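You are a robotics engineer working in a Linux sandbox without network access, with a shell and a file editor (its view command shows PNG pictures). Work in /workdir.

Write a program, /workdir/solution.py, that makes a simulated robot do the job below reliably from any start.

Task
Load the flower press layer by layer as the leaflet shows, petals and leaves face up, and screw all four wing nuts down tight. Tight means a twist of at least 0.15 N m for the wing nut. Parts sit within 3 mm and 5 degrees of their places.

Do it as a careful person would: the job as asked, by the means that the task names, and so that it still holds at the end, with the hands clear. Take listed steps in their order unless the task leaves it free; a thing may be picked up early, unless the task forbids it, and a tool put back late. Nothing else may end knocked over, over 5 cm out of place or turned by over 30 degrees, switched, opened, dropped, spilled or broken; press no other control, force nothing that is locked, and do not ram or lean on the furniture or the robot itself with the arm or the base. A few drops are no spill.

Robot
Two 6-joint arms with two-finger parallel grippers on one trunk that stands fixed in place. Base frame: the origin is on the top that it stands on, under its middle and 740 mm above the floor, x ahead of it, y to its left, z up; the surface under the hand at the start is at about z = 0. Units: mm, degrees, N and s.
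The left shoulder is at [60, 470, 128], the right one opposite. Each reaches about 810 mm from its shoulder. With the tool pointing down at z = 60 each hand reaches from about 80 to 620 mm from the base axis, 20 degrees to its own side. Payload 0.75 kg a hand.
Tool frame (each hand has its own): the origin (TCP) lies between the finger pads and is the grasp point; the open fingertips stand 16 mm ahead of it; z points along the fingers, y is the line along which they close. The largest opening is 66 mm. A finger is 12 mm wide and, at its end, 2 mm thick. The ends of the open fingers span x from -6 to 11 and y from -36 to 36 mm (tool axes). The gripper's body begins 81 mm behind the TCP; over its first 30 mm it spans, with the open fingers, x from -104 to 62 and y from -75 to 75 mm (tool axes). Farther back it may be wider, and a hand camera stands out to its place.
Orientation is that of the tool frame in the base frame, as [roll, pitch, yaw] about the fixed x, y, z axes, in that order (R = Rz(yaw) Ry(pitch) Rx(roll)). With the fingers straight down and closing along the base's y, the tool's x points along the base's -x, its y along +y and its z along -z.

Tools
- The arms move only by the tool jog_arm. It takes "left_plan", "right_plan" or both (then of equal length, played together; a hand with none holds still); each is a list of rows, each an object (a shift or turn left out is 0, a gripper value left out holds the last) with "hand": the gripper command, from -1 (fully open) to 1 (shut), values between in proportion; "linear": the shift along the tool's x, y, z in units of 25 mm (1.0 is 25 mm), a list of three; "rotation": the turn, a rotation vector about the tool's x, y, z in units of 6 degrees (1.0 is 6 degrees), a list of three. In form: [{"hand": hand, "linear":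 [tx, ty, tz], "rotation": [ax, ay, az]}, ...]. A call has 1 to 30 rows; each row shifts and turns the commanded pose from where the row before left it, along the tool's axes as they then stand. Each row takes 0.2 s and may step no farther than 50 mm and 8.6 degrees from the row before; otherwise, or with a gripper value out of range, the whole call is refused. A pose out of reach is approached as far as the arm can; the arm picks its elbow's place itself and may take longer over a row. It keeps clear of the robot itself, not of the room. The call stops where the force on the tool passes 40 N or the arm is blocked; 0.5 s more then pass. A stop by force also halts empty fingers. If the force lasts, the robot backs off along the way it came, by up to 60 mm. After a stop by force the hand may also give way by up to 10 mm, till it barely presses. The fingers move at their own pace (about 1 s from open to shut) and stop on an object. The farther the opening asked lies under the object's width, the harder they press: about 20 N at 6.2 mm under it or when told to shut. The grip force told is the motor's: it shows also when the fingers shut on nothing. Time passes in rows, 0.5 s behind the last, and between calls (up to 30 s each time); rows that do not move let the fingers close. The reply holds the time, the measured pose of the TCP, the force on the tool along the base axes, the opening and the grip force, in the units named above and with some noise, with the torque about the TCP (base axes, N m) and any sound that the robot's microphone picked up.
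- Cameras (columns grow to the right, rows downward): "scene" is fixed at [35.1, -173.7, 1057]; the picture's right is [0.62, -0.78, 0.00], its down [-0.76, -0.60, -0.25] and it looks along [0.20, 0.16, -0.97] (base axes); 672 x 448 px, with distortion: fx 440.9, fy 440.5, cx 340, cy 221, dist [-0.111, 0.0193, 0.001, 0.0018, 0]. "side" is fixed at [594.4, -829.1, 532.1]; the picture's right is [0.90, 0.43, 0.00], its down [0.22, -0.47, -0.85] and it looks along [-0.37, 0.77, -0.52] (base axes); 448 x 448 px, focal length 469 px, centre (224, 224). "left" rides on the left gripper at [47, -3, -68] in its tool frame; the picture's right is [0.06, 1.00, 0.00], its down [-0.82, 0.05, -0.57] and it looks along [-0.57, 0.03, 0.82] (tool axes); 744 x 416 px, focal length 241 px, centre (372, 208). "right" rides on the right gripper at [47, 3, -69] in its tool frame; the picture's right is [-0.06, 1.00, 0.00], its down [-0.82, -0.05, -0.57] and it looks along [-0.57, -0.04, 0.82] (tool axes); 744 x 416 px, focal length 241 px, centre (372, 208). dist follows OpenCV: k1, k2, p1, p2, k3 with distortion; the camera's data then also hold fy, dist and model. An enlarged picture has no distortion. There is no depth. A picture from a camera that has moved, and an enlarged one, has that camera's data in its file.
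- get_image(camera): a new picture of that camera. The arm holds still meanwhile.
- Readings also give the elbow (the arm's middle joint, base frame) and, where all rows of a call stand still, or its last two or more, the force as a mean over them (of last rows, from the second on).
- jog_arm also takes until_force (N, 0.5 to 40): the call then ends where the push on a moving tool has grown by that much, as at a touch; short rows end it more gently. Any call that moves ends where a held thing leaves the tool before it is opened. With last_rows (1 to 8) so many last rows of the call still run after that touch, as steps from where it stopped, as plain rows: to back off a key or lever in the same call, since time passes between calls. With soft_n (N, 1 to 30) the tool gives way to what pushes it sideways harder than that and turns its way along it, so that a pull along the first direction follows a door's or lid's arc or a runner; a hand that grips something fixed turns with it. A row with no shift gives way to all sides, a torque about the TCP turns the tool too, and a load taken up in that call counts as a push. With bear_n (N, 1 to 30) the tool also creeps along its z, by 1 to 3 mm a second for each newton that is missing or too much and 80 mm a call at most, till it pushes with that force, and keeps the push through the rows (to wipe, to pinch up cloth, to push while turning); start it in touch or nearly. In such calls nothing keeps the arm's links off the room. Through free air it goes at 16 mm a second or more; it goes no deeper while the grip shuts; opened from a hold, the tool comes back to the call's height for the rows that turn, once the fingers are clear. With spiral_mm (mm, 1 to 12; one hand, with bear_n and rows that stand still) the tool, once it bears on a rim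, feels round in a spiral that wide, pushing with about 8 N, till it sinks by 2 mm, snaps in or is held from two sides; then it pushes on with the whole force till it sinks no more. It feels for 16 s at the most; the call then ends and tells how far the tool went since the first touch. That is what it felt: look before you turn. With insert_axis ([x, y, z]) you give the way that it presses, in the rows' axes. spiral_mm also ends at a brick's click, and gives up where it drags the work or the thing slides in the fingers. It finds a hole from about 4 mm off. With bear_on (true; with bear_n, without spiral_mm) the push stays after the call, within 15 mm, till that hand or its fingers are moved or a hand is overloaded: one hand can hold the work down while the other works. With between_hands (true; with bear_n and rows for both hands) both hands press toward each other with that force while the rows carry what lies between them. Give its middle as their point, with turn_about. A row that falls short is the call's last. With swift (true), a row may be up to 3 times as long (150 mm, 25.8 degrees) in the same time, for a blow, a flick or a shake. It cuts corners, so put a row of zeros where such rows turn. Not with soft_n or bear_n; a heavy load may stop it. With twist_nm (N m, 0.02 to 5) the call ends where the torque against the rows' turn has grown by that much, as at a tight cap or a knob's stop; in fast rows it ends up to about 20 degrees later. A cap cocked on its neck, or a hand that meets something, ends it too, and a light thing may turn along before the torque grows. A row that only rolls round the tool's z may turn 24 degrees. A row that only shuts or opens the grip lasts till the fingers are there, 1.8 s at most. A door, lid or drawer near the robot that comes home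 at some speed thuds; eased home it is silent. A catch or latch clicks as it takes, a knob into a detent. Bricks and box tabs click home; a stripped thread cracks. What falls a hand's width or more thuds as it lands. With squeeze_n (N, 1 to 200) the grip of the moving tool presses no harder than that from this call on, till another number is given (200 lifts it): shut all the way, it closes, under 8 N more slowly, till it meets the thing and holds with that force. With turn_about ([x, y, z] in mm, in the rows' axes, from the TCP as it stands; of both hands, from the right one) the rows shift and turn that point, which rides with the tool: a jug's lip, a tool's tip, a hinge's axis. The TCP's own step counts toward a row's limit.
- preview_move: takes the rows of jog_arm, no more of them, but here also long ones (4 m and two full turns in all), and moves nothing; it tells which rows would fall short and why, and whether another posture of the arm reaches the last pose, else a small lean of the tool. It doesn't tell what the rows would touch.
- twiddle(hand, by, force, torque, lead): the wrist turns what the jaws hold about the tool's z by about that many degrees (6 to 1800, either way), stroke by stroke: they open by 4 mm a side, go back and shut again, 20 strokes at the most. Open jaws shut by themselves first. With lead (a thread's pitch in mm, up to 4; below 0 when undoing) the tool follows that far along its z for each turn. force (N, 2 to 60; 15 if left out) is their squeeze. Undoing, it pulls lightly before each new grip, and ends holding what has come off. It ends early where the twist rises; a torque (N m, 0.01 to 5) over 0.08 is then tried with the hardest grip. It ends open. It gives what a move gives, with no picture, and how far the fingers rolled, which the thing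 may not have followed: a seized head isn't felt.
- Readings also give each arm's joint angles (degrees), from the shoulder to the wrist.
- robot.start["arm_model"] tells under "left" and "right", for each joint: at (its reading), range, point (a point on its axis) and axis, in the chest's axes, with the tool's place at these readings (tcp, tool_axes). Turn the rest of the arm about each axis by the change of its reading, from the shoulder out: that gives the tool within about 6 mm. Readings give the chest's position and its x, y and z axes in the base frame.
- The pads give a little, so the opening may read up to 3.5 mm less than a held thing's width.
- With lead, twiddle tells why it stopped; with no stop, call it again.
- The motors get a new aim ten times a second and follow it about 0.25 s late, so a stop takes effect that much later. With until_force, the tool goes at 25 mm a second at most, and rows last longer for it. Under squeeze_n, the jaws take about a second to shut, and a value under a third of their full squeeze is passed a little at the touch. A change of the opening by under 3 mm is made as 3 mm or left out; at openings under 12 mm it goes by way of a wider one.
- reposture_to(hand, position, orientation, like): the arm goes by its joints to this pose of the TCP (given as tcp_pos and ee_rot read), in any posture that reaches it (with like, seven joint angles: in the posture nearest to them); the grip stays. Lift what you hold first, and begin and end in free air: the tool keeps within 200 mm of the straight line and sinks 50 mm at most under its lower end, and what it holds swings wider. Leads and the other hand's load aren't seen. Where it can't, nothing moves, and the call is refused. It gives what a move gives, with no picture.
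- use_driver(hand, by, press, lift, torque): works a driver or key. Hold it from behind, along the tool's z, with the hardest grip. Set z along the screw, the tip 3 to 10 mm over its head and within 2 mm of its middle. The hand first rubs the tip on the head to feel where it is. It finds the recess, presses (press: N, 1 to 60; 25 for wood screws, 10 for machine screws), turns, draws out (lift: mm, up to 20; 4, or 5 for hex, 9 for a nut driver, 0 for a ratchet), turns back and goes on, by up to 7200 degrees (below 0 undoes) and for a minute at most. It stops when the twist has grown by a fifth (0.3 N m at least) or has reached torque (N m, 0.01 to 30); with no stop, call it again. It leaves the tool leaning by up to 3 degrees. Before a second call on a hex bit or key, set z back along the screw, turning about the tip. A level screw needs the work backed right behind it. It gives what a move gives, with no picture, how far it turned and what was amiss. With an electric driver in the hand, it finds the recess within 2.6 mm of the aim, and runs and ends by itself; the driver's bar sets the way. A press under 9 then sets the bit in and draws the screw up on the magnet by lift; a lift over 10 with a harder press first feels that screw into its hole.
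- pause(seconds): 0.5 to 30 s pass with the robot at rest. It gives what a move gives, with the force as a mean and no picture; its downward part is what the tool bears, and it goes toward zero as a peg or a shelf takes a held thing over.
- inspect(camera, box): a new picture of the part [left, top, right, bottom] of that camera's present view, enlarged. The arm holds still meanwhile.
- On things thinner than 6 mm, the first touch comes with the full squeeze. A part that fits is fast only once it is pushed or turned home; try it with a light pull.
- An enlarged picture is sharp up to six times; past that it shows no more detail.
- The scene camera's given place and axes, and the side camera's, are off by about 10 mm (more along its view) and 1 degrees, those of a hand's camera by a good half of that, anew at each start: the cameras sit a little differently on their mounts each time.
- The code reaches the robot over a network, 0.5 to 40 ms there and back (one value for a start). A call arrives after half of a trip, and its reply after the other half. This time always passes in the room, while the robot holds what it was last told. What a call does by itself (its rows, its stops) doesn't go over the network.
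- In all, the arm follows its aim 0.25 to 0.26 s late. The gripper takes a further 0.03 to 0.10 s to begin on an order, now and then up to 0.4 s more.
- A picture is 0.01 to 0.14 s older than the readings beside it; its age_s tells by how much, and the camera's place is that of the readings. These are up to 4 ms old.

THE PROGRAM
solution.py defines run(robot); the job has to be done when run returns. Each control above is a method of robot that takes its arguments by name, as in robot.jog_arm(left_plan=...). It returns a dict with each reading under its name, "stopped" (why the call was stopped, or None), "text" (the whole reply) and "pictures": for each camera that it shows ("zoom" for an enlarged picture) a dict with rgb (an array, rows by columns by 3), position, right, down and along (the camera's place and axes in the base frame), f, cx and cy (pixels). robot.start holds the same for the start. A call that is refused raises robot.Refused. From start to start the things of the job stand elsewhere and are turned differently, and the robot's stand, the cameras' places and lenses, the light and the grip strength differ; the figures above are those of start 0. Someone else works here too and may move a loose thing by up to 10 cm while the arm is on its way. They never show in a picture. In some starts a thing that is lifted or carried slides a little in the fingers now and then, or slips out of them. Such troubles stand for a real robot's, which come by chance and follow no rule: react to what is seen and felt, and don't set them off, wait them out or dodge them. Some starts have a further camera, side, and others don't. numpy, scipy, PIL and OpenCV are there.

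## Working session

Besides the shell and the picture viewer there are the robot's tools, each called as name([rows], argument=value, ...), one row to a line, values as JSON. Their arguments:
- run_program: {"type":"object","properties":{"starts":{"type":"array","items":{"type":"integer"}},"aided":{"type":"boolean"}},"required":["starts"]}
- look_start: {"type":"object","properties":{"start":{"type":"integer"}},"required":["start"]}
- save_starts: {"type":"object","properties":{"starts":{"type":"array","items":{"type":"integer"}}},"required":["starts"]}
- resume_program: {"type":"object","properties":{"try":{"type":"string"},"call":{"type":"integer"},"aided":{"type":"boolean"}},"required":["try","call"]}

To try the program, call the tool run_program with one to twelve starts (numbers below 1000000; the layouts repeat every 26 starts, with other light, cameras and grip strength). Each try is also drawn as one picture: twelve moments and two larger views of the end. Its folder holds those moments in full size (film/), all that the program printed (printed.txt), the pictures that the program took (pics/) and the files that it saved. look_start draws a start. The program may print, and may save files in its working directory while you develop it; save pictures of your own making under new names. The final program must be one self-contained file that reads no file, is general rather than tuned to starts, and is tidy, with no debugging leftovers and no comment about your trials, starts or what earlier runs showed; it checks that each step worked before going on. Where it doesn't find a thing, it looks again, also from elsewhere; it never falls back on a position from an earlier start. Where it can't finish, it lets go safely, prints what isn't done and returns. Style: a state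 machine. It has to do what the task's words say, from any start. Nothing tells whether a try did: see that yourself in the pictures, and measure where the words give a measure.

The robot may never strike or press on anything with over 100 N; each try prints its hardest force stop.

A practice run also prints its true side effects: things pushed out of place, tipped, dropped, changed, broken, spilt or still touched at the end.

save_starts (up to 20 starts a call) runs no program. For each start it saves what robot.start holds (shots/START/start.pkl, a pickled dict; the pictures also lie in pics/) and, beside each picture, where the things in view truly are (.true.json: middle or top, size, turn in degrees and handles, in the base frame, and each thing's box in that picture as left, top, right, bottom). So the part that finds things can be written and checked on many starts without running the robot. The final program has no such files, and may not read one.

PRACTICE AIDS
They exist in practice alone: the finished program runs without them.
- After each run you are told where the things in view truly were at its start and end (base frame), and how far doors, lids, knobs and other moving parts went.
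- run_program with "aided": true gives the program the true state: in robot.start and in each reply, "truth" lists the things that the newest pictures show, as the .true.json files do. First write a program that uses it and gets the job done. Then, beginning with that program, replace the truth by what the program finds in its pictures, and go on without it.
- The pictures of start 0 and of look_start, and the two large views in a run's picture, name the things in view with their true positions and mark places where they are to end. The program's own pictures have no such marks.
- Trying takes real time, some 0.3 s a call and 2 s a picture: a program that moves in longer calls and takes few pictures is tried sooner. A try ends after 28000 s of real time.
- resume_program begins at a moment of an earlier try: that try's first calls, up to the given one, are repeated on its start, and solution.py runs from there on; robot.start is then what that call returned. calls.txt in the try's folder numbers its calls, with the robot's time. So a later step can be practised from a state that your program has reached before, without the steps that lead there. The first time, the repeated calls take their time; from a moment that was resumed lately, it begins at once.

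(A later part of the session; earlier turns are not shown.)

```bash
cd /workdir && ls && wc -l src/*.py dev/*.py && cat mk.sh && cat src/a_geometry.py src/b_things.py src/c_shot.py
```

```text
__pycache__
a2.py
a3.py
dev
lay.py
mk.sh
mont.py
pics
runs
shots
solution.py
src
start0
t1.py
t2.py
t3.py
t4.py
t5.py
t6.py
t7.py
t8.py
t9.py
tmp.py
tr.py
v
   146 src/a_geometry.py
   181 src/b_things.py
   175 src/c_shot.py
   152 src/d_kin.py
    81 src/e_a_room.py
   244 src/e_b_arm.py
   127 src/f_find.py
    88 src/g_plan.py
   665 src/h_job.py
    25 dev/base0.py
    44 dev/bot1.py
    40 dev/c1.py
    88 dev/c2.py
    18 dev/e1.py
    19 dev/e2.py
    23 dev/e3.py
    30 dev/e4.py
     7 dev/e5.py
    10 dev/f1.py
    26 dev/f2.py
    35 dev/f3.py
    23 dev/f4.py
    15 dev/f4b.py
    13 dev/f5.py
    18 dev/f6.py
     6 dev/f7.py
    14 dev/f8.py
     8 dev/g1.py
    10 dev/g2.py
    17 dev/g3.py
    46 dev/h.py
    71 dev/hook.py
     9 dev/k1.py
    38 dev/kin.py
    13 dev/m.py
    35 dev/n0.py
    19 dev/n1.py
    32 dev/n2.py
    22 dev/n3.py
    19 dev/n4.py
    13 dev/n5.py
    22 dev/n6.py
     9 dev/n7.py
    25 dev/n8.py
    46 dev/ov.py
    16 dev/p0.py
    52 dev/p1.py
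    63 dev/p2.py
    52 dev/p3.py
    37 dev/p4.py
    12 dev/plot.py
    22 dev/s1.py
     4 dev/s2.py
    56 dev/vis0.py
    65 dev/x.py
  3146 total
#!/bin/bash
# usage: mk.sh [python lines appended]   |  mk.sh final
cd /workdir
if [ "$1" = final ]; then cat src/*.py > solution.py; else (cat src/*.py dev/h.py dev/hook.py; for l in "$@"; do echo "$l"; done) > solution.py; fi
python3 -m py_compile solution.py && wc -l solution.py
import enum
import itertools
from typing import NamedTuple

import cv2
import numpy as np
from scipy.spatial import ConvexHull
from scipy.spatial.transform import Rotation

cv2.setNumThreads(1)

# ---------------------------------------------------------------------------
# Geometry. Poses are 4 x 4 matrices; lengths are in mm, angles in degrees.
# A twist is a shift followed by a rotation vector in radians.
# ---------------------------------------------------------------------------
UP = np.array([0.0, 0.0, 1.0])
DEG = np.pi / 180


def turn(axis, angle):
    """The pose that turns by an angle about the x (0), y (1) or z (2) axis."""
    c, s = np.cos(angle * DEG), np.sin(angle * DEG)
    i, j = (axis + 1) % 3, (axis + 2) % 3
    pose = np.eye(4)
    pose[i, i], pose[i, j], pose[j, i], pose[j, j] = c, -s, s, c
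    return pose


def shift(x=0.0, y=0.0, z=0.0):
    pose = np.eye(4)
    pose[:3, 3] = x, y, z
    return pose


def level(x, y, z, yaw):
    """The pose of a thing that stands level."""
    return shift(x, y, z) @ turn(2, yaw)


def inverse(pose):
    result = np.eye(4)
    result[:3, :3] = pose[:3, :3].T
    result[:3, 3] = -pose[:3, 3] @ pose[:3, :3]
    return result


def carry(pose, points):
    return np.asarray(points, float) @ pose[:3, :3].T + pose[:3, 3]


def from_twist(twist):
    pose = shift(*twist[:3])
    pose[:3, :3] = cv2.Rodrigues(np.array(twist[3:], float))[0]
    return pose


def to_twist(pose):
    return np.r_[pose[:3, 3], Rotation.from_matrix(pose[:3, :3]).as_rotvec()]


def adjoint(pose):
    """Takes twists from a frame's own axes to those in which its pose is given."""
    axes = pose[:3, :3]
    return np.block([[axes, np.cross(pose[:3, 3], axes.T).T], [np.zeros((3, 3)), axes]])


def yaw_of(pose):
    return bearing(pose[:2, 0])


def tilt_of(pose):
    return np.arccos(np.clip(pose[2, 2], -1, 1)) / DEG


def wrap(angle, period=360.0):
    return (angle + period / 2) % period - period / 2


def apart(a, b):
    """The horizontal distance between two poses or points."""
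    a, b = (p[:2, 3] if np.ndim(p) == 2 else np.asarray(p)[:2] for p in (a, b))
    return np.hypot(*(a - b))


def bearing(vector):
    return np.arctan2(vector[1], vector[0]) / DEG


def levelled(pose):
    return level(*pose[:3, 3], yaw_of(pose))


def pointing_down(yaw, lean=0.0):
    """A tool orientation. The camera is on the side opposite to the yaw, and a
    positive lean takes the wrist to that side too."""
    return turn(2, yaw) @ turn(1, 180 - lean)


def rectangle(a, b):
    return np.array([(a, -b), (a, b), (-a, b), (-a, -b)], float)


def circle(radius, count=32):
    angles = np.arange(count) * 2 * np.pi / count
    return radius * np.c_[np.cos(angles), np.sin(angles)]


def at_height(outline, z):
    return np.c_[outline, np.full(len(outline), z)]


class Solid:
    """A convex body, given by its outlines at several heights."""

    def __init__(self, *layers, place=np.eye(4)):
        corners = carry(place, np.vstack([at_height(*layer) for layer in layers]))
        hull = ConvexHull(corners)
        self.corners = corners[hull.vertices]
        self.planes = np.unique(hull.equations.round(5), axis=0)

    def hides(self, eye, points, margin):
        """Tells for each point whether the body, grown by a margin, lies before it."""
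        near = self.planes[:, :3] @ eye + self.planes[:, 3] - margin
        far = points @ self.planes[:, :3].T + self.planes[:, 3] - margin
        crossing = near / np.where(near == far, 1e-9, near - far)
        enter = np.where((near > 0) & (far <= 0), crossing, 0).max(1)
        leave = np.where((near <= 0) & (far > 0), crossing, 1).min(1)
        return (enter < leave) & ~((near > 0) & (far > 0)).any(1)


def prism(outline, bottom, top, place=np.eye(4)):
    return Solid((outline, bottom), (outline, top), place=place)


class Shape:
    """What a camera sees of a thing: the outlines of its convex solids, and
    rims (outline, height), which show from above. Screens hide what lies
    behind them, but their own edges do not count."""

    def __init__(self, solids, rims=(), screens=()):
        self.solids, self.screens = solids, list(screens)
        self.rims = [at_height(*rim) for rim in rims]
        self.corners = np.vstack([solid.corners for solid in solids])

    def hides(self, eye, points, margin):
        return np.any([solid.hides(eye, points, margin) for solid in self.solids + self.screens], axis=0)


# ---------------------------------------------------------------------------
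# The parts of the press, each with its origin under its middle, and the hand
# ---------------------------------------------------------------------------
STUDS = rectangle(62, 28)[[0, 2, 1, 3]]
STUD_TOP = 73.3
BASE_TOP = 22.2
RACK_TOP = 16.0
PLANK = rectangle(75, 41)
SHEET = np.array([(73, -11), (73, 11), (54, 30), (-54, 30),
                  (-73, 11), (-73, -11), (-54, -30), (54, -30)], float)
WING = np.array([(6.3, 2.8), (11.2, 4.5), (16, 11.3), (16.35, 16.2), (14, 19), (9.2, 18), (5.1, 8.9)])
OPEN = 66.0
FINGERTIP = 16.0


def ring(radius, height, bevel=0.35, place=np.eye(4)):
    return Solid((circle(radius - bevel), 0), (circle(radius), bevel),
                 (circle(radius), height - bevel), (circle(radius - bevel), height), place=place)


def stud(place, bottom):
    return Solid((circle(3, 16), bottom), (circle(3, 16), STUD_TOP - 1.7), (circle(2.05, 16), STUD_TOP),
                 place=shift(*place))


def board_solids(bottom):
    knob = Solid((circle(8), 19.5), (circle(13), 24.5), (circle(13), 34.5), (circle(8.5), 38.5), place=shift(z=bottom))
    return [prism(PLANK, bottom, bottom + 12.7), knob]


def sheet(thickness):
    return Shape([prism(SHEET, 0, thickness)], [(SHEET, thickness)])


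class Kind(NamedTuple):
    """A kind of part: its height, how wide the hand opens for it and how hard it squeezes."""
    name: str
    shape: Shape
    height: float
    opening: float
    squeeze: float


CARD = Kind("card", sheet(3), 3, OPEN, 5)
PINK = Kind("pink blotter", sheet(2), 2, OPEN, 5)
GREEN = Kind("green blotter", sheet(2), 2, OPEN, 5)
WHITE = Kind("white blotter", sheet(2), 2, OPEN, 5)
PAD = Kind("pad", sheet(5), 5, OPEN, 5)
BOARD = Kind("top board", Shape(board_solids(0), [(PLANK, 12.7)]), 12.5, 50, 200)
COLLAR = Kind("collar", Shape([ring(9, 9)], [(circle(8.65), 9), (circle(4.5), 9)]), 9, 38, 12)
NUT = Kind("wing nut", Shape([ring(7.05, 9.1)] + [prism(WING, -1.45, 1.45, turn(2, side) @ turn(0, 90))
                                                  for side in (0, 180)]), 19, 42, 12)
SHEETS = (CARD, PINK, GREEN, WHITE, PAD)
LEAFLET = (CARD, PINK, CARD, GREEN, CARD, WHITE, CARD, PAD, BOARD)
BASE = Shape([prism(PLANK, 0, 8.7), prism(PLANK, 8.7, BASE_TOP)] + [stud(place, BASE_TOP) for place in STUDS],
             [(PLANK, BASE_TOP)])


def lying(x, y, heading):
    """The pose of a wing nut that lies on the table, its axis along a heading."""
    return level(x, y, 7.05, heading) @ turn(2, 90) @ turn(0, 90)


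class Part:
    """A loose part, and where it was last seen."""

    def __init__(self, kind, pose):
        self.kind, self.pose = kind, pose

    @property
    def shape(self):
        return self.kind.shape

    @property
    def lies(self):
        return tilt_of(self.pose) > 45

    @property
    def opening(self):
        return 50 if self.lies else self.kind.opening

    @property
    def frame(self):
        """The frame that grips refer to: level, unless the part rests aslant."""
        if self.lies:
            return level(*self.pose[:2, 3], 0, bearing(self.pose[:2, 2]))
        return self.pose if self.kind in LEAFLET and tilt_of(self.pose) > 3 else levelled(self.pose)


class Press:
    """The base and what is on it. Collars and nuts are kept by the number of their stud."""

    def __init__(self):
        self.pose = None
        self.layers, self.collars, self.nuts = [], set(), {}

    @property
    def wanted(self):
        """The kind of the next layer, if there is one."""
        return LEAFLET[len(self.layers)] if BOARD not in self.layers else None

    @property
    def top(self):
        return BASE_TOP + sum(kind.height for kind in self.layers)

    def stud(self, number):
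        return self.pose @ shift(*STUDS[number])

    @property
    def shape(self):
        if not self.layers:
            return BASE
        if BOARD not in self.layers:
            return Shape(BASE.solids, [(PLANK, BASE_TOP)], [prism(SHEET * [1.01, 1.03], BASE_TOP, self.top)])
        under = self.top - BOARD.height
        screens = [prism(SHEET, BASE_TOP, under)]
        screens += [ring(10, 9, place=shift(*STUDS[k], self.top)) for k in self.collars]
        screens += [ring(17, 26, place=shift(*STUDS[k], self.top + COLLAR.height)) for k in self.nuts]
        return Shape(BASE.solids[:2] + [stud(place, self.top) for place in STUDS] + board_solids(under),
                     [(PLANK, self.top)], screens)


def fingers(gap, with_roots=False):
    """The fingers in the tool's frame."""
    def section(back, front, inner, outer, side):
        return np.array([(x, side * (gap / 2 + y)) for x in (back, front) for y in (inner, outer)])

    solids = [Solid((section(-1.0, 8.8, 0, 1.8, side), FINGERTIP), (section(-17.7, 15.1, 4.3, 29.5, side), -30))
              for side in (1, -1)]
    if with_roots:
        solids += [prism(section(-30, 20, 6, 120, side), -58, -27) for side in (1, -1)]
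    return Shape(solids)


def lattice(pitch, *sections):
    """Points that fill a body given by its sections (z, x from and to, y from and to)."""
    def spaced(first, last):
        return np.linspace(first, last, 2 + int(np.max(np.abs(np.subtract(last, first))) // pitch))

    return np.array([(x, y, z) for first, last in zip(sections, sections[1:]) for z, *box in spaced(first, last)
                     for x in spaced(*box[:2]) for y in spaced(*box[2:])])


FINGER_POINTS = np.vstack([lattice(4.5, (16, -1, 9, 0, 2), (-5, -10, 12, 2, 15)),
                           lattice(9, (-5, -10, 12, 2, 15), (-30, -22, 18, 4, 30))])
HAND_POINTS = np.vstack([lattice(18, (-32, -22, 22, -62, 62), (-70, -22, 22, -62, 62)),
                         lattice(18, (-75, -30, 30, -75, 75), (-105, -30, 30, -75, 75)),
                         lattice(18, (-68, 35, 64, -15, 15), (-98, 35, 64, -15, 15)),
                         lattice(18, (-88, -122, -112, -24, 24), (-115, -137, -50, -24, 24), (-150, -100, -45, -24, 24)),
                         lattice(30, (-110, -40, 40, -40, 40), (-250, -40, 40, -40, 40))])


def finger_points(gap):
    return np.vstack([(FINGER_POINTS + [0, gap / 2, 0]) * [1, side, 1] for side in (1, -1)])


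def pinch(height, yaw, lean, depth):
    """A grip whose fingertips reach a depth past a point above a part's origin."""
    return shift(z=height) @ pointing_down(yaw, lean) @ shift(-4, 0, depth - FINGERTIP)


def layer_grip(kind):
    """Sheets are taken by their long edges, the board by its knob."""
    return pinch(27, 90, -12, 7) if kind is BOARD else pinch(kind.height / 2, 0, -22, 3.5)


def wing_grip(yaw, lean):
    """A grip on the wing tips of a lying nut, with the fingertips just clear of the table."""
    grip = shift(14, 0, 7.05) @ pointing_down(yaw, lean) @ shift(-4 - lean / 14, 0, -10)
    lowest = carry(grip, finger_points(0))[:, 2].min()
    return grip @ shift(z=(lowest - 0.8) / np.cos(lean * DEG))


def body_grip(yaw, height):
    """A grip on the body of an upright nut, with its wings between the fingers."""
    return shift(z=height + FINGERTIP) @ pointing_down(yaw) @ shift(-1.5)


TIPPING_GRIP = wing_grip(0, -28)


# ---------------------------------------------------------------------------
# Fitting a shape to the edges in a picture
# ---------------------------------------------------------------------------
class Shot:
    """A picture of a hand camera, with the joint readings at which it was taken."""

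    def __init__(self, picture, joints, camera):
        self.rgb = np.asarray(picture["rgb"])
        self.focal = picture["f"]
        self.middle = np.array([picture["cx"], picture["cy"]]) - 0.5
        self.joints, self.camera = joints, camera
        self.colours = np.log(cv2.GaussianBlur(self.rgb.astype(np.float32), (0, 0), 0.8) + 12)
        self.clear = np.zeros(self.rgb.shape[:2], np.uint8)
        self.clear[3:-3, 3:-3] = 1

    def pixels(self, points):
        """Where points, given in the camera's frame, show."""
        return points[:, :2] / np.maximum(points[:, 2:], 1) * self.focal + self.middle

    def point(self, pixel, z):
        """The point at a height that shows at a pixel."""
        ray = self.camera[:3, :3] @ np.r_[(pixel - self.middle) / self.focal, 1]
        return self.camera[:3, 3] + ray * (z - self.camera[2, 3]) / min(ray[2], -0.3)

    def silhouette(self, shape, pose, margin=0):
        mask = np.zeros_like(self.clear)
        view = inverse(self.camera) @ pose
        for solid in shape.solids:
            hull = cv2.convexHull(np.rint(self.pixels(carry(view, solid.corners))).astype(np.int32))
            cv2.fillConvexPoly(mask, hull, 1)
            if margin:
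                cv2.polylines(mask, [hull], True, 1, 2 * int(margin) + 1)
        return mask

    def cover(self, shape, pose, margin):
        """Leaves out what a thing in the foreground hides."""
        self.clear &= 1 - self.silhouette(shape, pose, 2 + margin * self.focal / 100)

    def sample(self, pixels, image=None):
        return cv2.remap(self.colours if image is None else image, pixels.astype(np.float32), None,
                         cv2.INTER_LINEAR, borderMode=cv2.BORDER_REPLICATE)

    def top_view(self, corner, size, cell, z):
        """The colours on a level grid, and which of its cells are in plain view."""
        cells = np.indices(size).reshape(2, -1).T
        points = carry(inverse(self.camera), at_height(corner + cells * cell, z))
        return self.sample(self.pixels(points).reshape(*size, 2)), self.shows(points).reshape(size)

    def shows(self, points):
        """Tells which points, given in the camera's frame, are in plain view."""
        size = self.clear.shape
        pixels = np.rint(np.clip(self.pixels(points), 0, (size[1] - 1, size[0] - 1))).astype(int)
        return (points[:, 2] > 10) & (self.clear[pixels[:, 1], pixels[:, 0]] > 0)


class Edges:
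    """Points along the visible edges of a shape in a given view (its pose in
    the camera's frame), and how strong an edge the picture has across each."""

    def __init__(self, shot, shape, view, reach, warm):
        self.shot = shot
        eye = inverse(view)[:3, 3]
        loops = [solid.corners[cv2.convexHull(shot.pixels(carry(view, solid.corners)).astype(np.float32),
                                              returnPoints=False)[:, 0]] for solid in shape.solids]
        outer = sum(map(len, loops))
        loops += [rim for rim in shape.rims if eye[2] > rim[0, 2]]
        first, last = np.vstack(loops), np.vstack([np.roll(loop, -1, axis=0) for loop in loops])
        spans = shot.pixels(carry(view, last)) - shot.pixels(carry(view, first))
        lengths = np.linalg.norm(spans, axis=1) + 1e-9
        ends = np.cumsum(np.minimum(lengths, 2000))
        along = np.arange(1, ends[-1], max(4, ends[-1] / 700))
        piece = np.searchsorted(ends, along)
        part = (ends[piece] - along) / np.minimum(lengths, 2000)[piece]
        points = last[piece] + (first - last)[piece] * part[:, None]
        seen = shot.shows(carry(view, points))
        seen[seen] = ~shape.hides(eye, points[seen], -0.25)
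        if warm:
            seen &= piece < outer
        self.points, self.loops = points[seen], np.repeat(np.arange(len(loops)), list(map(len, loops)))[piece[seen]]
        tangents = (spans / lengths[:, None])[piece[seen]]
        self.normals = np.c_[tangents[:, 1], -tangents[:, 0]]
        self.start = shot.pixels(carry(view, self.points))
        if len(self.points) < 12:
            return
        self.step = max(0.5, reach / 40)
        self.offsets = np.arange(-reach, reach + 1e-6, self.step)
        across = self.start[:, None] + self.normals[:, None] * self.offsets[:, None]
        colours = sum(shot.sample(across + tangents[:, None] * k) for k in (-1.5, 0, 1.5)) / 3
        slope = np.gradient(colours, axis=1) / min(self.step, 1.5)
        strength = np.maximum(slope[..., 1] - slope[..., 0], 0) * 2 if warm else np.linalg.norm(slope, axis=2)
        self.strength = strength / (strength + 0.06)
        before, here, after = strength[:, :-2], strength[:, 1:-1], strength[:, 2:]
        self.peaks = np.where((here >= before) & (here > after) & (here > 0.012), self.strength[:, 1:-1], 0)
        self.places = self.offsets[1:-1] + self.step / 2 * np.clip(
            (before - after) / np.minimum(before - 2 * here + after, -1e-9), -1, 1)

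    def slopes(self, view):
        """How far each point moves across its edge for a twist of the shape."""
        points = carry(view, self.points)
        depth = points[:, 2:]
        pull = np.c_[self.normals / depth, -(self.normals * points[:, :2]).sum(1, keepdims=True) / depth ** 2]
        pull = self.shot.focal * pull @ view[:3, :3]
        return np.c_[pull, np.cross(self.points, pull)]

    def misses(self, view, doubt):
        """The way from each point to the likeliest edge, and that edge's strength."""
        moved = ((self.shot.pixels(carry(view, self.points)) - self.start) * self.normals).sum(1)
        ways = self.places - moved[:, None]
        likely = self.peaks * np.exp(-0.5 * (ways / doubt) ** 2)
        best = np.arange(len(ways)), likely.argmax(1)
        return ways[best], np.where(likely[best] > 1e-6, self.peaks[best], 0)

    def search(self, view, twists, blur):
        """The twist, out of many, that lays the points on the strongest edges."""
        size = 2 * int(blur / self.step) + 1
        strength = cv2.blur(cv2.dilate(self.peaks, np.ones((1, size))), (size, 1))
        index = np.rint((twists @ self.slopes(view).T - self.offsets[1]) / self.step).astype(int)
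        return twists[strength[np.arange(len(strength)), np.clip(index, 0, strength.shape[1] - 1)].mean(1).argmax()]


class Fit:
    """A shape's pose in a picture. The guess may be off by a slack (mm) along
    the table and by a slack_yaw about the vertical; beyond that, its doubt
    (mm along and across the table, degrees of tilt and of yaw) holds it. The
    score is the share of the edges found, in the direction where it is least."""

    def __init__(self, shot, shape, guess, slack=3.0, slack_yaw=3.0, doubt=(3, 1, 0.5, 3), warm=False):
        self.shot, self.score, self.count = shot, 0.0, 0
        self.view = self.guess = inverse(shot.camera) @ guess
        scale = shot.focal / max(self.view[2, 3], 30)
        size = np.linalg.norm(shape.corners[:, :2], axis=1).max()
        to_own = np.kron(np.eye(2), guess[:3, :3].T)
        spread = np.array(doubt)[[0, 0, 1, 2, 2, 3]] * [1, 1, 1, DEG, DEG, DEG]
        self.prior = to_own @ np.diag(spread ** -2.0) @ to_own.T
        if slack:
            swing = slack_yaw * DEG * size
            edges = Edges(shot, shape, self.view, (1.4 * slack + swing + 1) * scale, warm)
            if len(edges.points) < 12:
                return
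            pitch = max(slack / 8, 0.7 / scale)
            steps = np.arange(-slack, slack + pitch / 2, pitch)
            yaws = np.linspace(-slack_yaw, slack_yaw, 2 * min(int(swing / pitch), 6) + 1) if swing > pitch else [0]
            twists = np.array(list(itertools.product(steps, steps, [0], [0], [0], np.multiply(yaws, DEG)))) @ to_own.T
            self.view = self.guess = self.view @ from_twist(edges.search(self.view, twists, 0.6 * pitch * scale))
            self.refine(shape, max(3, (pitch + 0.4 * doubt[1] + 0.5 * spread[3] * size) * scale), warm)
        for width in (max(3, 0.7 * scale), 2):
            self.refine(shape, width, False)

    def refine(self, shape, width, warm):
        edges = Edges(self.shot, shape, self.view, 2.5 * width + 1, warm)
        self.score, self.count = 0.0, len(edges.points)
        if self.count < 12:
            return
        for doubt in np.geomspace(width, max(1, width / 4), 6):
            ways, strength = edges.misses(self.view, doubt)
            slopes = edges.slopes(self.view)
            weights = strength / (1 + (ways / doubt) ** 2) ** 2 / (3 * doubt ** 2)
            self.information = slopes.T @ (slopes * weights[:, None])
            pull = slopes.T @ (weights * ways) + self.prior @ to_twist(inverse(self.view) @ self.guess)
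            self.view = self.view @ from_twist(np.linalg.solve(self.information + self.prior, pull))
        ways, strength = edges.misses(self.view, 1.5)
        near = max(1.2, 0.25 * self.shot.focal / self.view[2, 3])
        self.hits = (abs(ways) < near) & (strength > 0.25)
        weights = (edges.normals @ circle(1, 16)[:8].T) ** 2
        self.score, self.edges = (self.hits @ weights / (weights.sum(0) + 1)).min(), edges

    def share(self, loops):
        """The share of the edges found on some of the shape's solids."""
        return self.hits[np.isin(self.edges.loops, loops)].sum() / (np.isin(self.edges.loops, loops).sum() + 1)

    @property
    def pose(self):
        return self.shot.camera @ self.view
```

```bash
cd /workdir && cat src/d_kin.py src/e_a_room.py
```

```text
# ---------------------------------------------------------------------------
# The arms' kinematics, and their calibration on the press base and the fingers
# ---------------------------------------------------------------------------
SHOULDERS = {"left": np.array([60, 470, 128.1]), "right": np.array([60, -470, 128.1])}
SENSES = {"left": np.array([-1, 1, 1, -1, 1, -1]), "right": np.ones(6)}
JOINT_AXES = (2, 1, 1, 0, 1, 0)
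LINKS = (np.eye(4), shift(60, 0, 300) @ turn(1, -90), shift(300), np.eye(4), np.eye(4), shift(199.8) @ turn(1, 90))
JOINT_LOW = {"left": np.array([-170, -20, 30, -130, 25, -166]), "right": np.array([-170, -40, 30, -130, 25, -166])}
JOINT_HIGH = np.array([170, 66, 156, 130, 122, 166])
EASY_LOW = np.array([-170, -15, 62, -60, 38, -150])
EASY_HIGH = np.array([170, 50, 146, 60, 108, 150])


def forward(side, joints):
    """The tool's pose, and the twist (base frame) that a degree of each joint gives."""
    pose = shift(*SHOULDERS[side])
    axes, points = np.empty((6, 3)), np.empty((6, 3))
    for k, (axis, sense, link) in enumerate(zip(JOINT_AXES, SENSES[side], LINKS)):
        axes[k], points[k] = pose[:3, axis] * sense * DEG, pose[:3, 3]
        pose = pose @ turn(axis, joints[k] * sense) @ link
    return pose, np.hstack([np.cross(points, axes), axes]).T


def backward(side, tool):
    """The joint angles for a tool pose, with the elbow up; None if it is too far."""
    wrist = tool[:3, 3] - 199.8 * tool[:3, 2] - SHOULDERS[side]
    upper, fore, far = np.hypot(60, 300), 300, np.linalg.norm(wrist)
    if not 50 < far < upper + fore:
        return None
    offset = np.arctan2(60, 300) / DEG
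    waist = np.arctan2(wrist[1], wrist[0]) / DEG
    lift = np.arccos((upper ** 2 + far ** 2 - fore ** 2) / (2 * upper * far)) + np.arcsin(wrist[2] / far)
    shoulder = 90 - lift / DEG - offset
    elbow = np.arccos((far ** 2 - upper ** 2 - fore ** 2) / (2 * upper * fore)) / DEG + offset
    rest = (turn(1, 90 - shoulder - elbow) @ turn(2, -waist) @ tool @ turn(1, -90))[:3, :3]
    roll = np.arctan2(rest[1, 0], -rest[2, 0]) / DEG
    pitch = np.arccos(np.clip(rest[0, 0], -1, 1)) / DEG
    twist = np.arctan2(rest[0, 1], rest[0, 2]) / DEG
    return np.array([waist, shoulder, elbow, roll, pitch, twist]) * SENSES[side]


def strain(joints):
    """How many degrees the joints are beyond the range in which the arm works well."""
    return np.maximum(np.maximum(EASY_LOW - joints, joints - EASY_HIGH), 0).sum()


class Body:
    """How an arm truly stands for its joint readings. The errors are those of
    the joints' zeros (6), of their sag (6), of the camera's mount (6) and of
    the arm's foot (3)."""

    SPREAD = np.r_[2, 2, 2, 5, 5, 5, 0.01, 0.4, 0.4, 0.6, 0.6, 0.01, 5, 5, 5, [0.6 * DEG] * 3, 1.5, 1.5, 1]

    def __init__(self, side, given_mount):
        self.side, self.given_mount = side, given_mount
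        self.errors = np.zeros(21)

    @property
    def mount(self):
        return self.given_mount @ from_twist(self.errors[12:18])

    def levers(self, joints):
        tool, twists = forward(self.side, joints)
        weight = carry(tool, [0, 0, -100])
        return -(twists[2] + np.cross(twists[3:].T, weight)[:, 2]) / DEG / 500

    def true_joints(self, joints):
        return joints + self.errors[:6] + self.errors[6:12] * self.levers(joints)

    def tool(self, joints):
        return shift(*self.errors[18:]) @ forward(self.side, self.true_joints(joints))[0]

    def joints(self, tool):
        """The readings at which the tool truly has this pose; None if it is too far."""
        true = backward(self.side, shift(*-self.errors[18:]) @ tool)
        if true is None:
            return None
        return 2 * true - self.errors[:6] - self.true_joints(true - self.errors[:6])

    def camera_slopes(self, joints):
        """The camera's pose, and its twist (base frame) for each of the errors."""
        twists = forward(self.side, self.true_joints(joints))[1]
        camera = self.tool(joints) @ self.mount
        return camera, np.hstack([twists, twists * self.levers(joints), adjoint(camera), np.eye(6)[:, :3]])


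class Calibration:
    """Finds both arms' errors from views of the fingers and of the base."""

    SHAKE = np.diag([0.25] * 3 + [0.08 * DEG] * 3) ** 2

    def __init__(self, bodies):
        self.bodies = bodies
        self.places = []
        self.views = []

    def new_place(self, pose):
        """The base stands somewhere new."""
        self.places.append(level(pose[0, 3], pose[1, 3], 0, yaw_of(pose)))
        self.solve()

    def count(self, body):
        """How many views of the base agree for an arm."""
        return sum(view[0] is body and view[4] is not None and misfit < 40
                   for view, misfit in zip(self.views, self.misfits))

    def gain(self, body, joints, distance):
        """How much a view of the base from there would tell."""
        slopes = np.zeros((6, len(self.covariance)))
        own = slopes[:, 21 * self.bodies.index(body):][:, :21]
        own[:] = adjoint(inverse(self.places[-1])) @ body.camera_slopes(joints)[1]
        slopes[[0, 1, 5], [-3, -2, -1]] = -1
        noise = self.SHAKE * (distance / 190) ** 2
        return np.linalg.slogdet(np.eye(6) + np.linalg.solve(noise, slopes @ self.covariance @ slopes.T))[1]

    def add(self, body, fit, of_base):
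        there = adjoint(inverse(fit.view))
        noise = there @ self.SHAKE @ there.T * (1 if of_base else 0.2)
        weight = np.linalg.solve(np.eye(6) + fit.information @ noise, fit.information)
        self.views.append((body, fit.shot.joints, fit.view, weight, len(self.places) - 1 if of_base else None))
        self.solve()

    def solve(self):
        size = 21 * len(self.bodies)
        stiffness = np.r_[np.tile(Body.SPREAD, len(self.bodies)) ** -2.0, np.full(3 * len(self.places), 1e-6)]
        for scale in (1e4, 300, 30, 15):
            normal = np.diag(stiffness)
            pull = -stiffness * np.concatenate([body.errors for body in self.bodies] + [np.zeros(3)] * len(self.places))
            self.misfits = []
            for body, joints, view, weight, place in self.views:
                slopes = np.zeros((6, len(stiffness)))
                own = slopes[:, 21 * self.bodies.index(body):][:, :21]
                if place is None:
                    miss = to_twist(body.mount @ view)
                    own[:, 12:18] = -adjoint(body.mount)
                else:
                    camera, twists = body.camera_slopes(joints)
                    miss = to_twist(inverse(self.places[place]) @ camera @ view)
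                    own[:] = -adjoint(inverse(self.places[place])) @ twists
                    slopes[[0, 1, 5], size + 3 * place + np.arange(3)] = 1
                self.misfits.append(miss @ weight @ miss)
                weighted = slopes.T @ weight / (1 + self.misfits[-1] / scale)
                normal += weighted @ slopes
                pull += weighted @ miss
            step = np.linalg.solve(normal, pull)
            for body, change in zip(self.bodies, step[:size].reshape(-1, 21)):
                body.errors += change
            for place, (x, y, yaw) in enumerate(step[size:].reshape(-1, 3)):
                self.places[place] = self.places[place] @ level(x, y, 0, yaw / DEG)
        self.covariance = np.linalg.inv(normal)


# ---------------------------------------------------------------------------
# A map of how high things stand on the table
# ---------------------------------------------------------------------------
MAST = np.array([-12.0, 0.0])
LEFT_WALL = 600


def off_mat(shot):
    """Tells which pixels show something else than the mat, the least red thing there is."""
    redness = shot.colours[..., 0] - shot.colours[..., 1]
    return (redness > np.percentile(redness[shot.clear > 0], 20) + 0.11).astype(np.uint8)


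def disc(radius):
    return cv2.getStructuringElement(cv2.MORPH_ELLIPSE, (2 * radius + 1, 2 * radius + 1))


class Room:
    """The table is free where it has been seen bare. What else has been seen is
    taken to be as high as the rack, or to rise like the leaflet at the far side."""

    CORNER, SIZE, CELL = np.array([-150.0, -800.0]), (360, 640), 2.5
    CLUTTER, UNSEEN, FAR_SIDE = 25, 90, 480

    def __init__(self):
        self.seen, self.bare = np.zeros(self.SIZE, bool), np.zeros(self.SIZE, bool)
        self.x, self.y = self.CORNER[:, None, None] + np.indices(self.SIZE) * self.CELL
        self.build()

    def carve(self, shot, things):
        """Learns from a picture; the table under and behind the known things is bare."""
        covered = off_mat(shot)
        for thing in things:
            covered &= 1 - shot.silhouette(thing.shape, thing.pose, shot.focal / 70)
        points = carry(inverse(shot.camera), np.c_[self.x.ravel(), self.y.ravel(), np.zeros(self.x.size)])
        seen = (shot.shows(points) & (points[:, 2] < 650)).reshape(self.SIZE)
        covered = shot.sample(shot.pixels(points).reshape(*self.SIZE, 2), covered.astype(np.float32)) > 0.5
        covered = cv2.morphologyEx((covered & seen).astype(np.uint8), cv2.MORPH_OPEN, disc(1))
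        self.seen |= seen
        self.bare |= seen & (cv2.morphologyEx(covered, cv2.MORPH_CLOSE, disc(5)) == 0)

    def build(self):
        heights = np.where(self.bare, 0, np.where(self.seen, self.CLUTTER, self.UNSEEN)).astype(np.float32)
        for row in np.flatnonzero(self.x[:, 0] > self.FAR_SIDE):
            heights[row] = np.where(self.bare[row], 0, np.maximum(heights[row], heights[row - 1] + 1.5 * self.CELL))
        for x, y, radius, height in ((0, 0, 46, 36), (0, 0, 33, 76), (60, 470, 105, 200), (60, -470, 105, 200)):
            heights[np.hypot(self.x - x, self.y - y) < radius] = height
        self.fixed = heights
        self.space = cv2.distanceTransform((heights == 0).astype(np.uint8), cv2.DIST_L2, 5) * self.CELL
        self.furnish([])

    def furnish(self, things):
        """Draws the things that the hand has to keep clear of."""
        heights = self.fixed.copy()
        solids = [carry(thing.pose, solid.corners) for thing in things
                  for solid in thing.shape.solids + thing.shape.screens]
        for corners in solids:
            layer = np.zeros(self.SIZE, np.float32)
            cv2.fillConvexPoly(layer, cv2.convexHull(np.fliplr(self.cells(corners)).astype(np.int32)), corners[:, 2].max())
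            np.maximum(heights, layer, out=heights)
        self.tight, self.wide = cv2.dilate(heights, disc(1)), cv2.dilate(heights, disc(6))

    def cells(self, points):
        return np.clip(np.rint((points[..., :2] - self.CORNER) / self.CELL).astype(int), 0, np.subtract(self.SIZE, 1))

    def at(self, grid, points):
        cells = self.cells(points)
        return grid[cells[..., 0], cells[..., 1]]

    def intrusion(self, points, margin):
        """How far points come into a margin over the things, or near the mast or the wall."""
        over = self.at(self.wide, points) + margin - points[:, 2]
        beside = np.maximum(35 + margin - np.linalg.norm(points[:, :2] - MAST, axis=1), points[:, 1] - LEFT_WALL)
        return max(0, over.max(), beside.max())

    def crowding(self, points, floor):
        """How many finger points are in things that stand higher than a floor."""
        heights = self.at(self.tight, points)
        return ((heights > floor) & (heights + 1 > points[:, 2])).sum()
```

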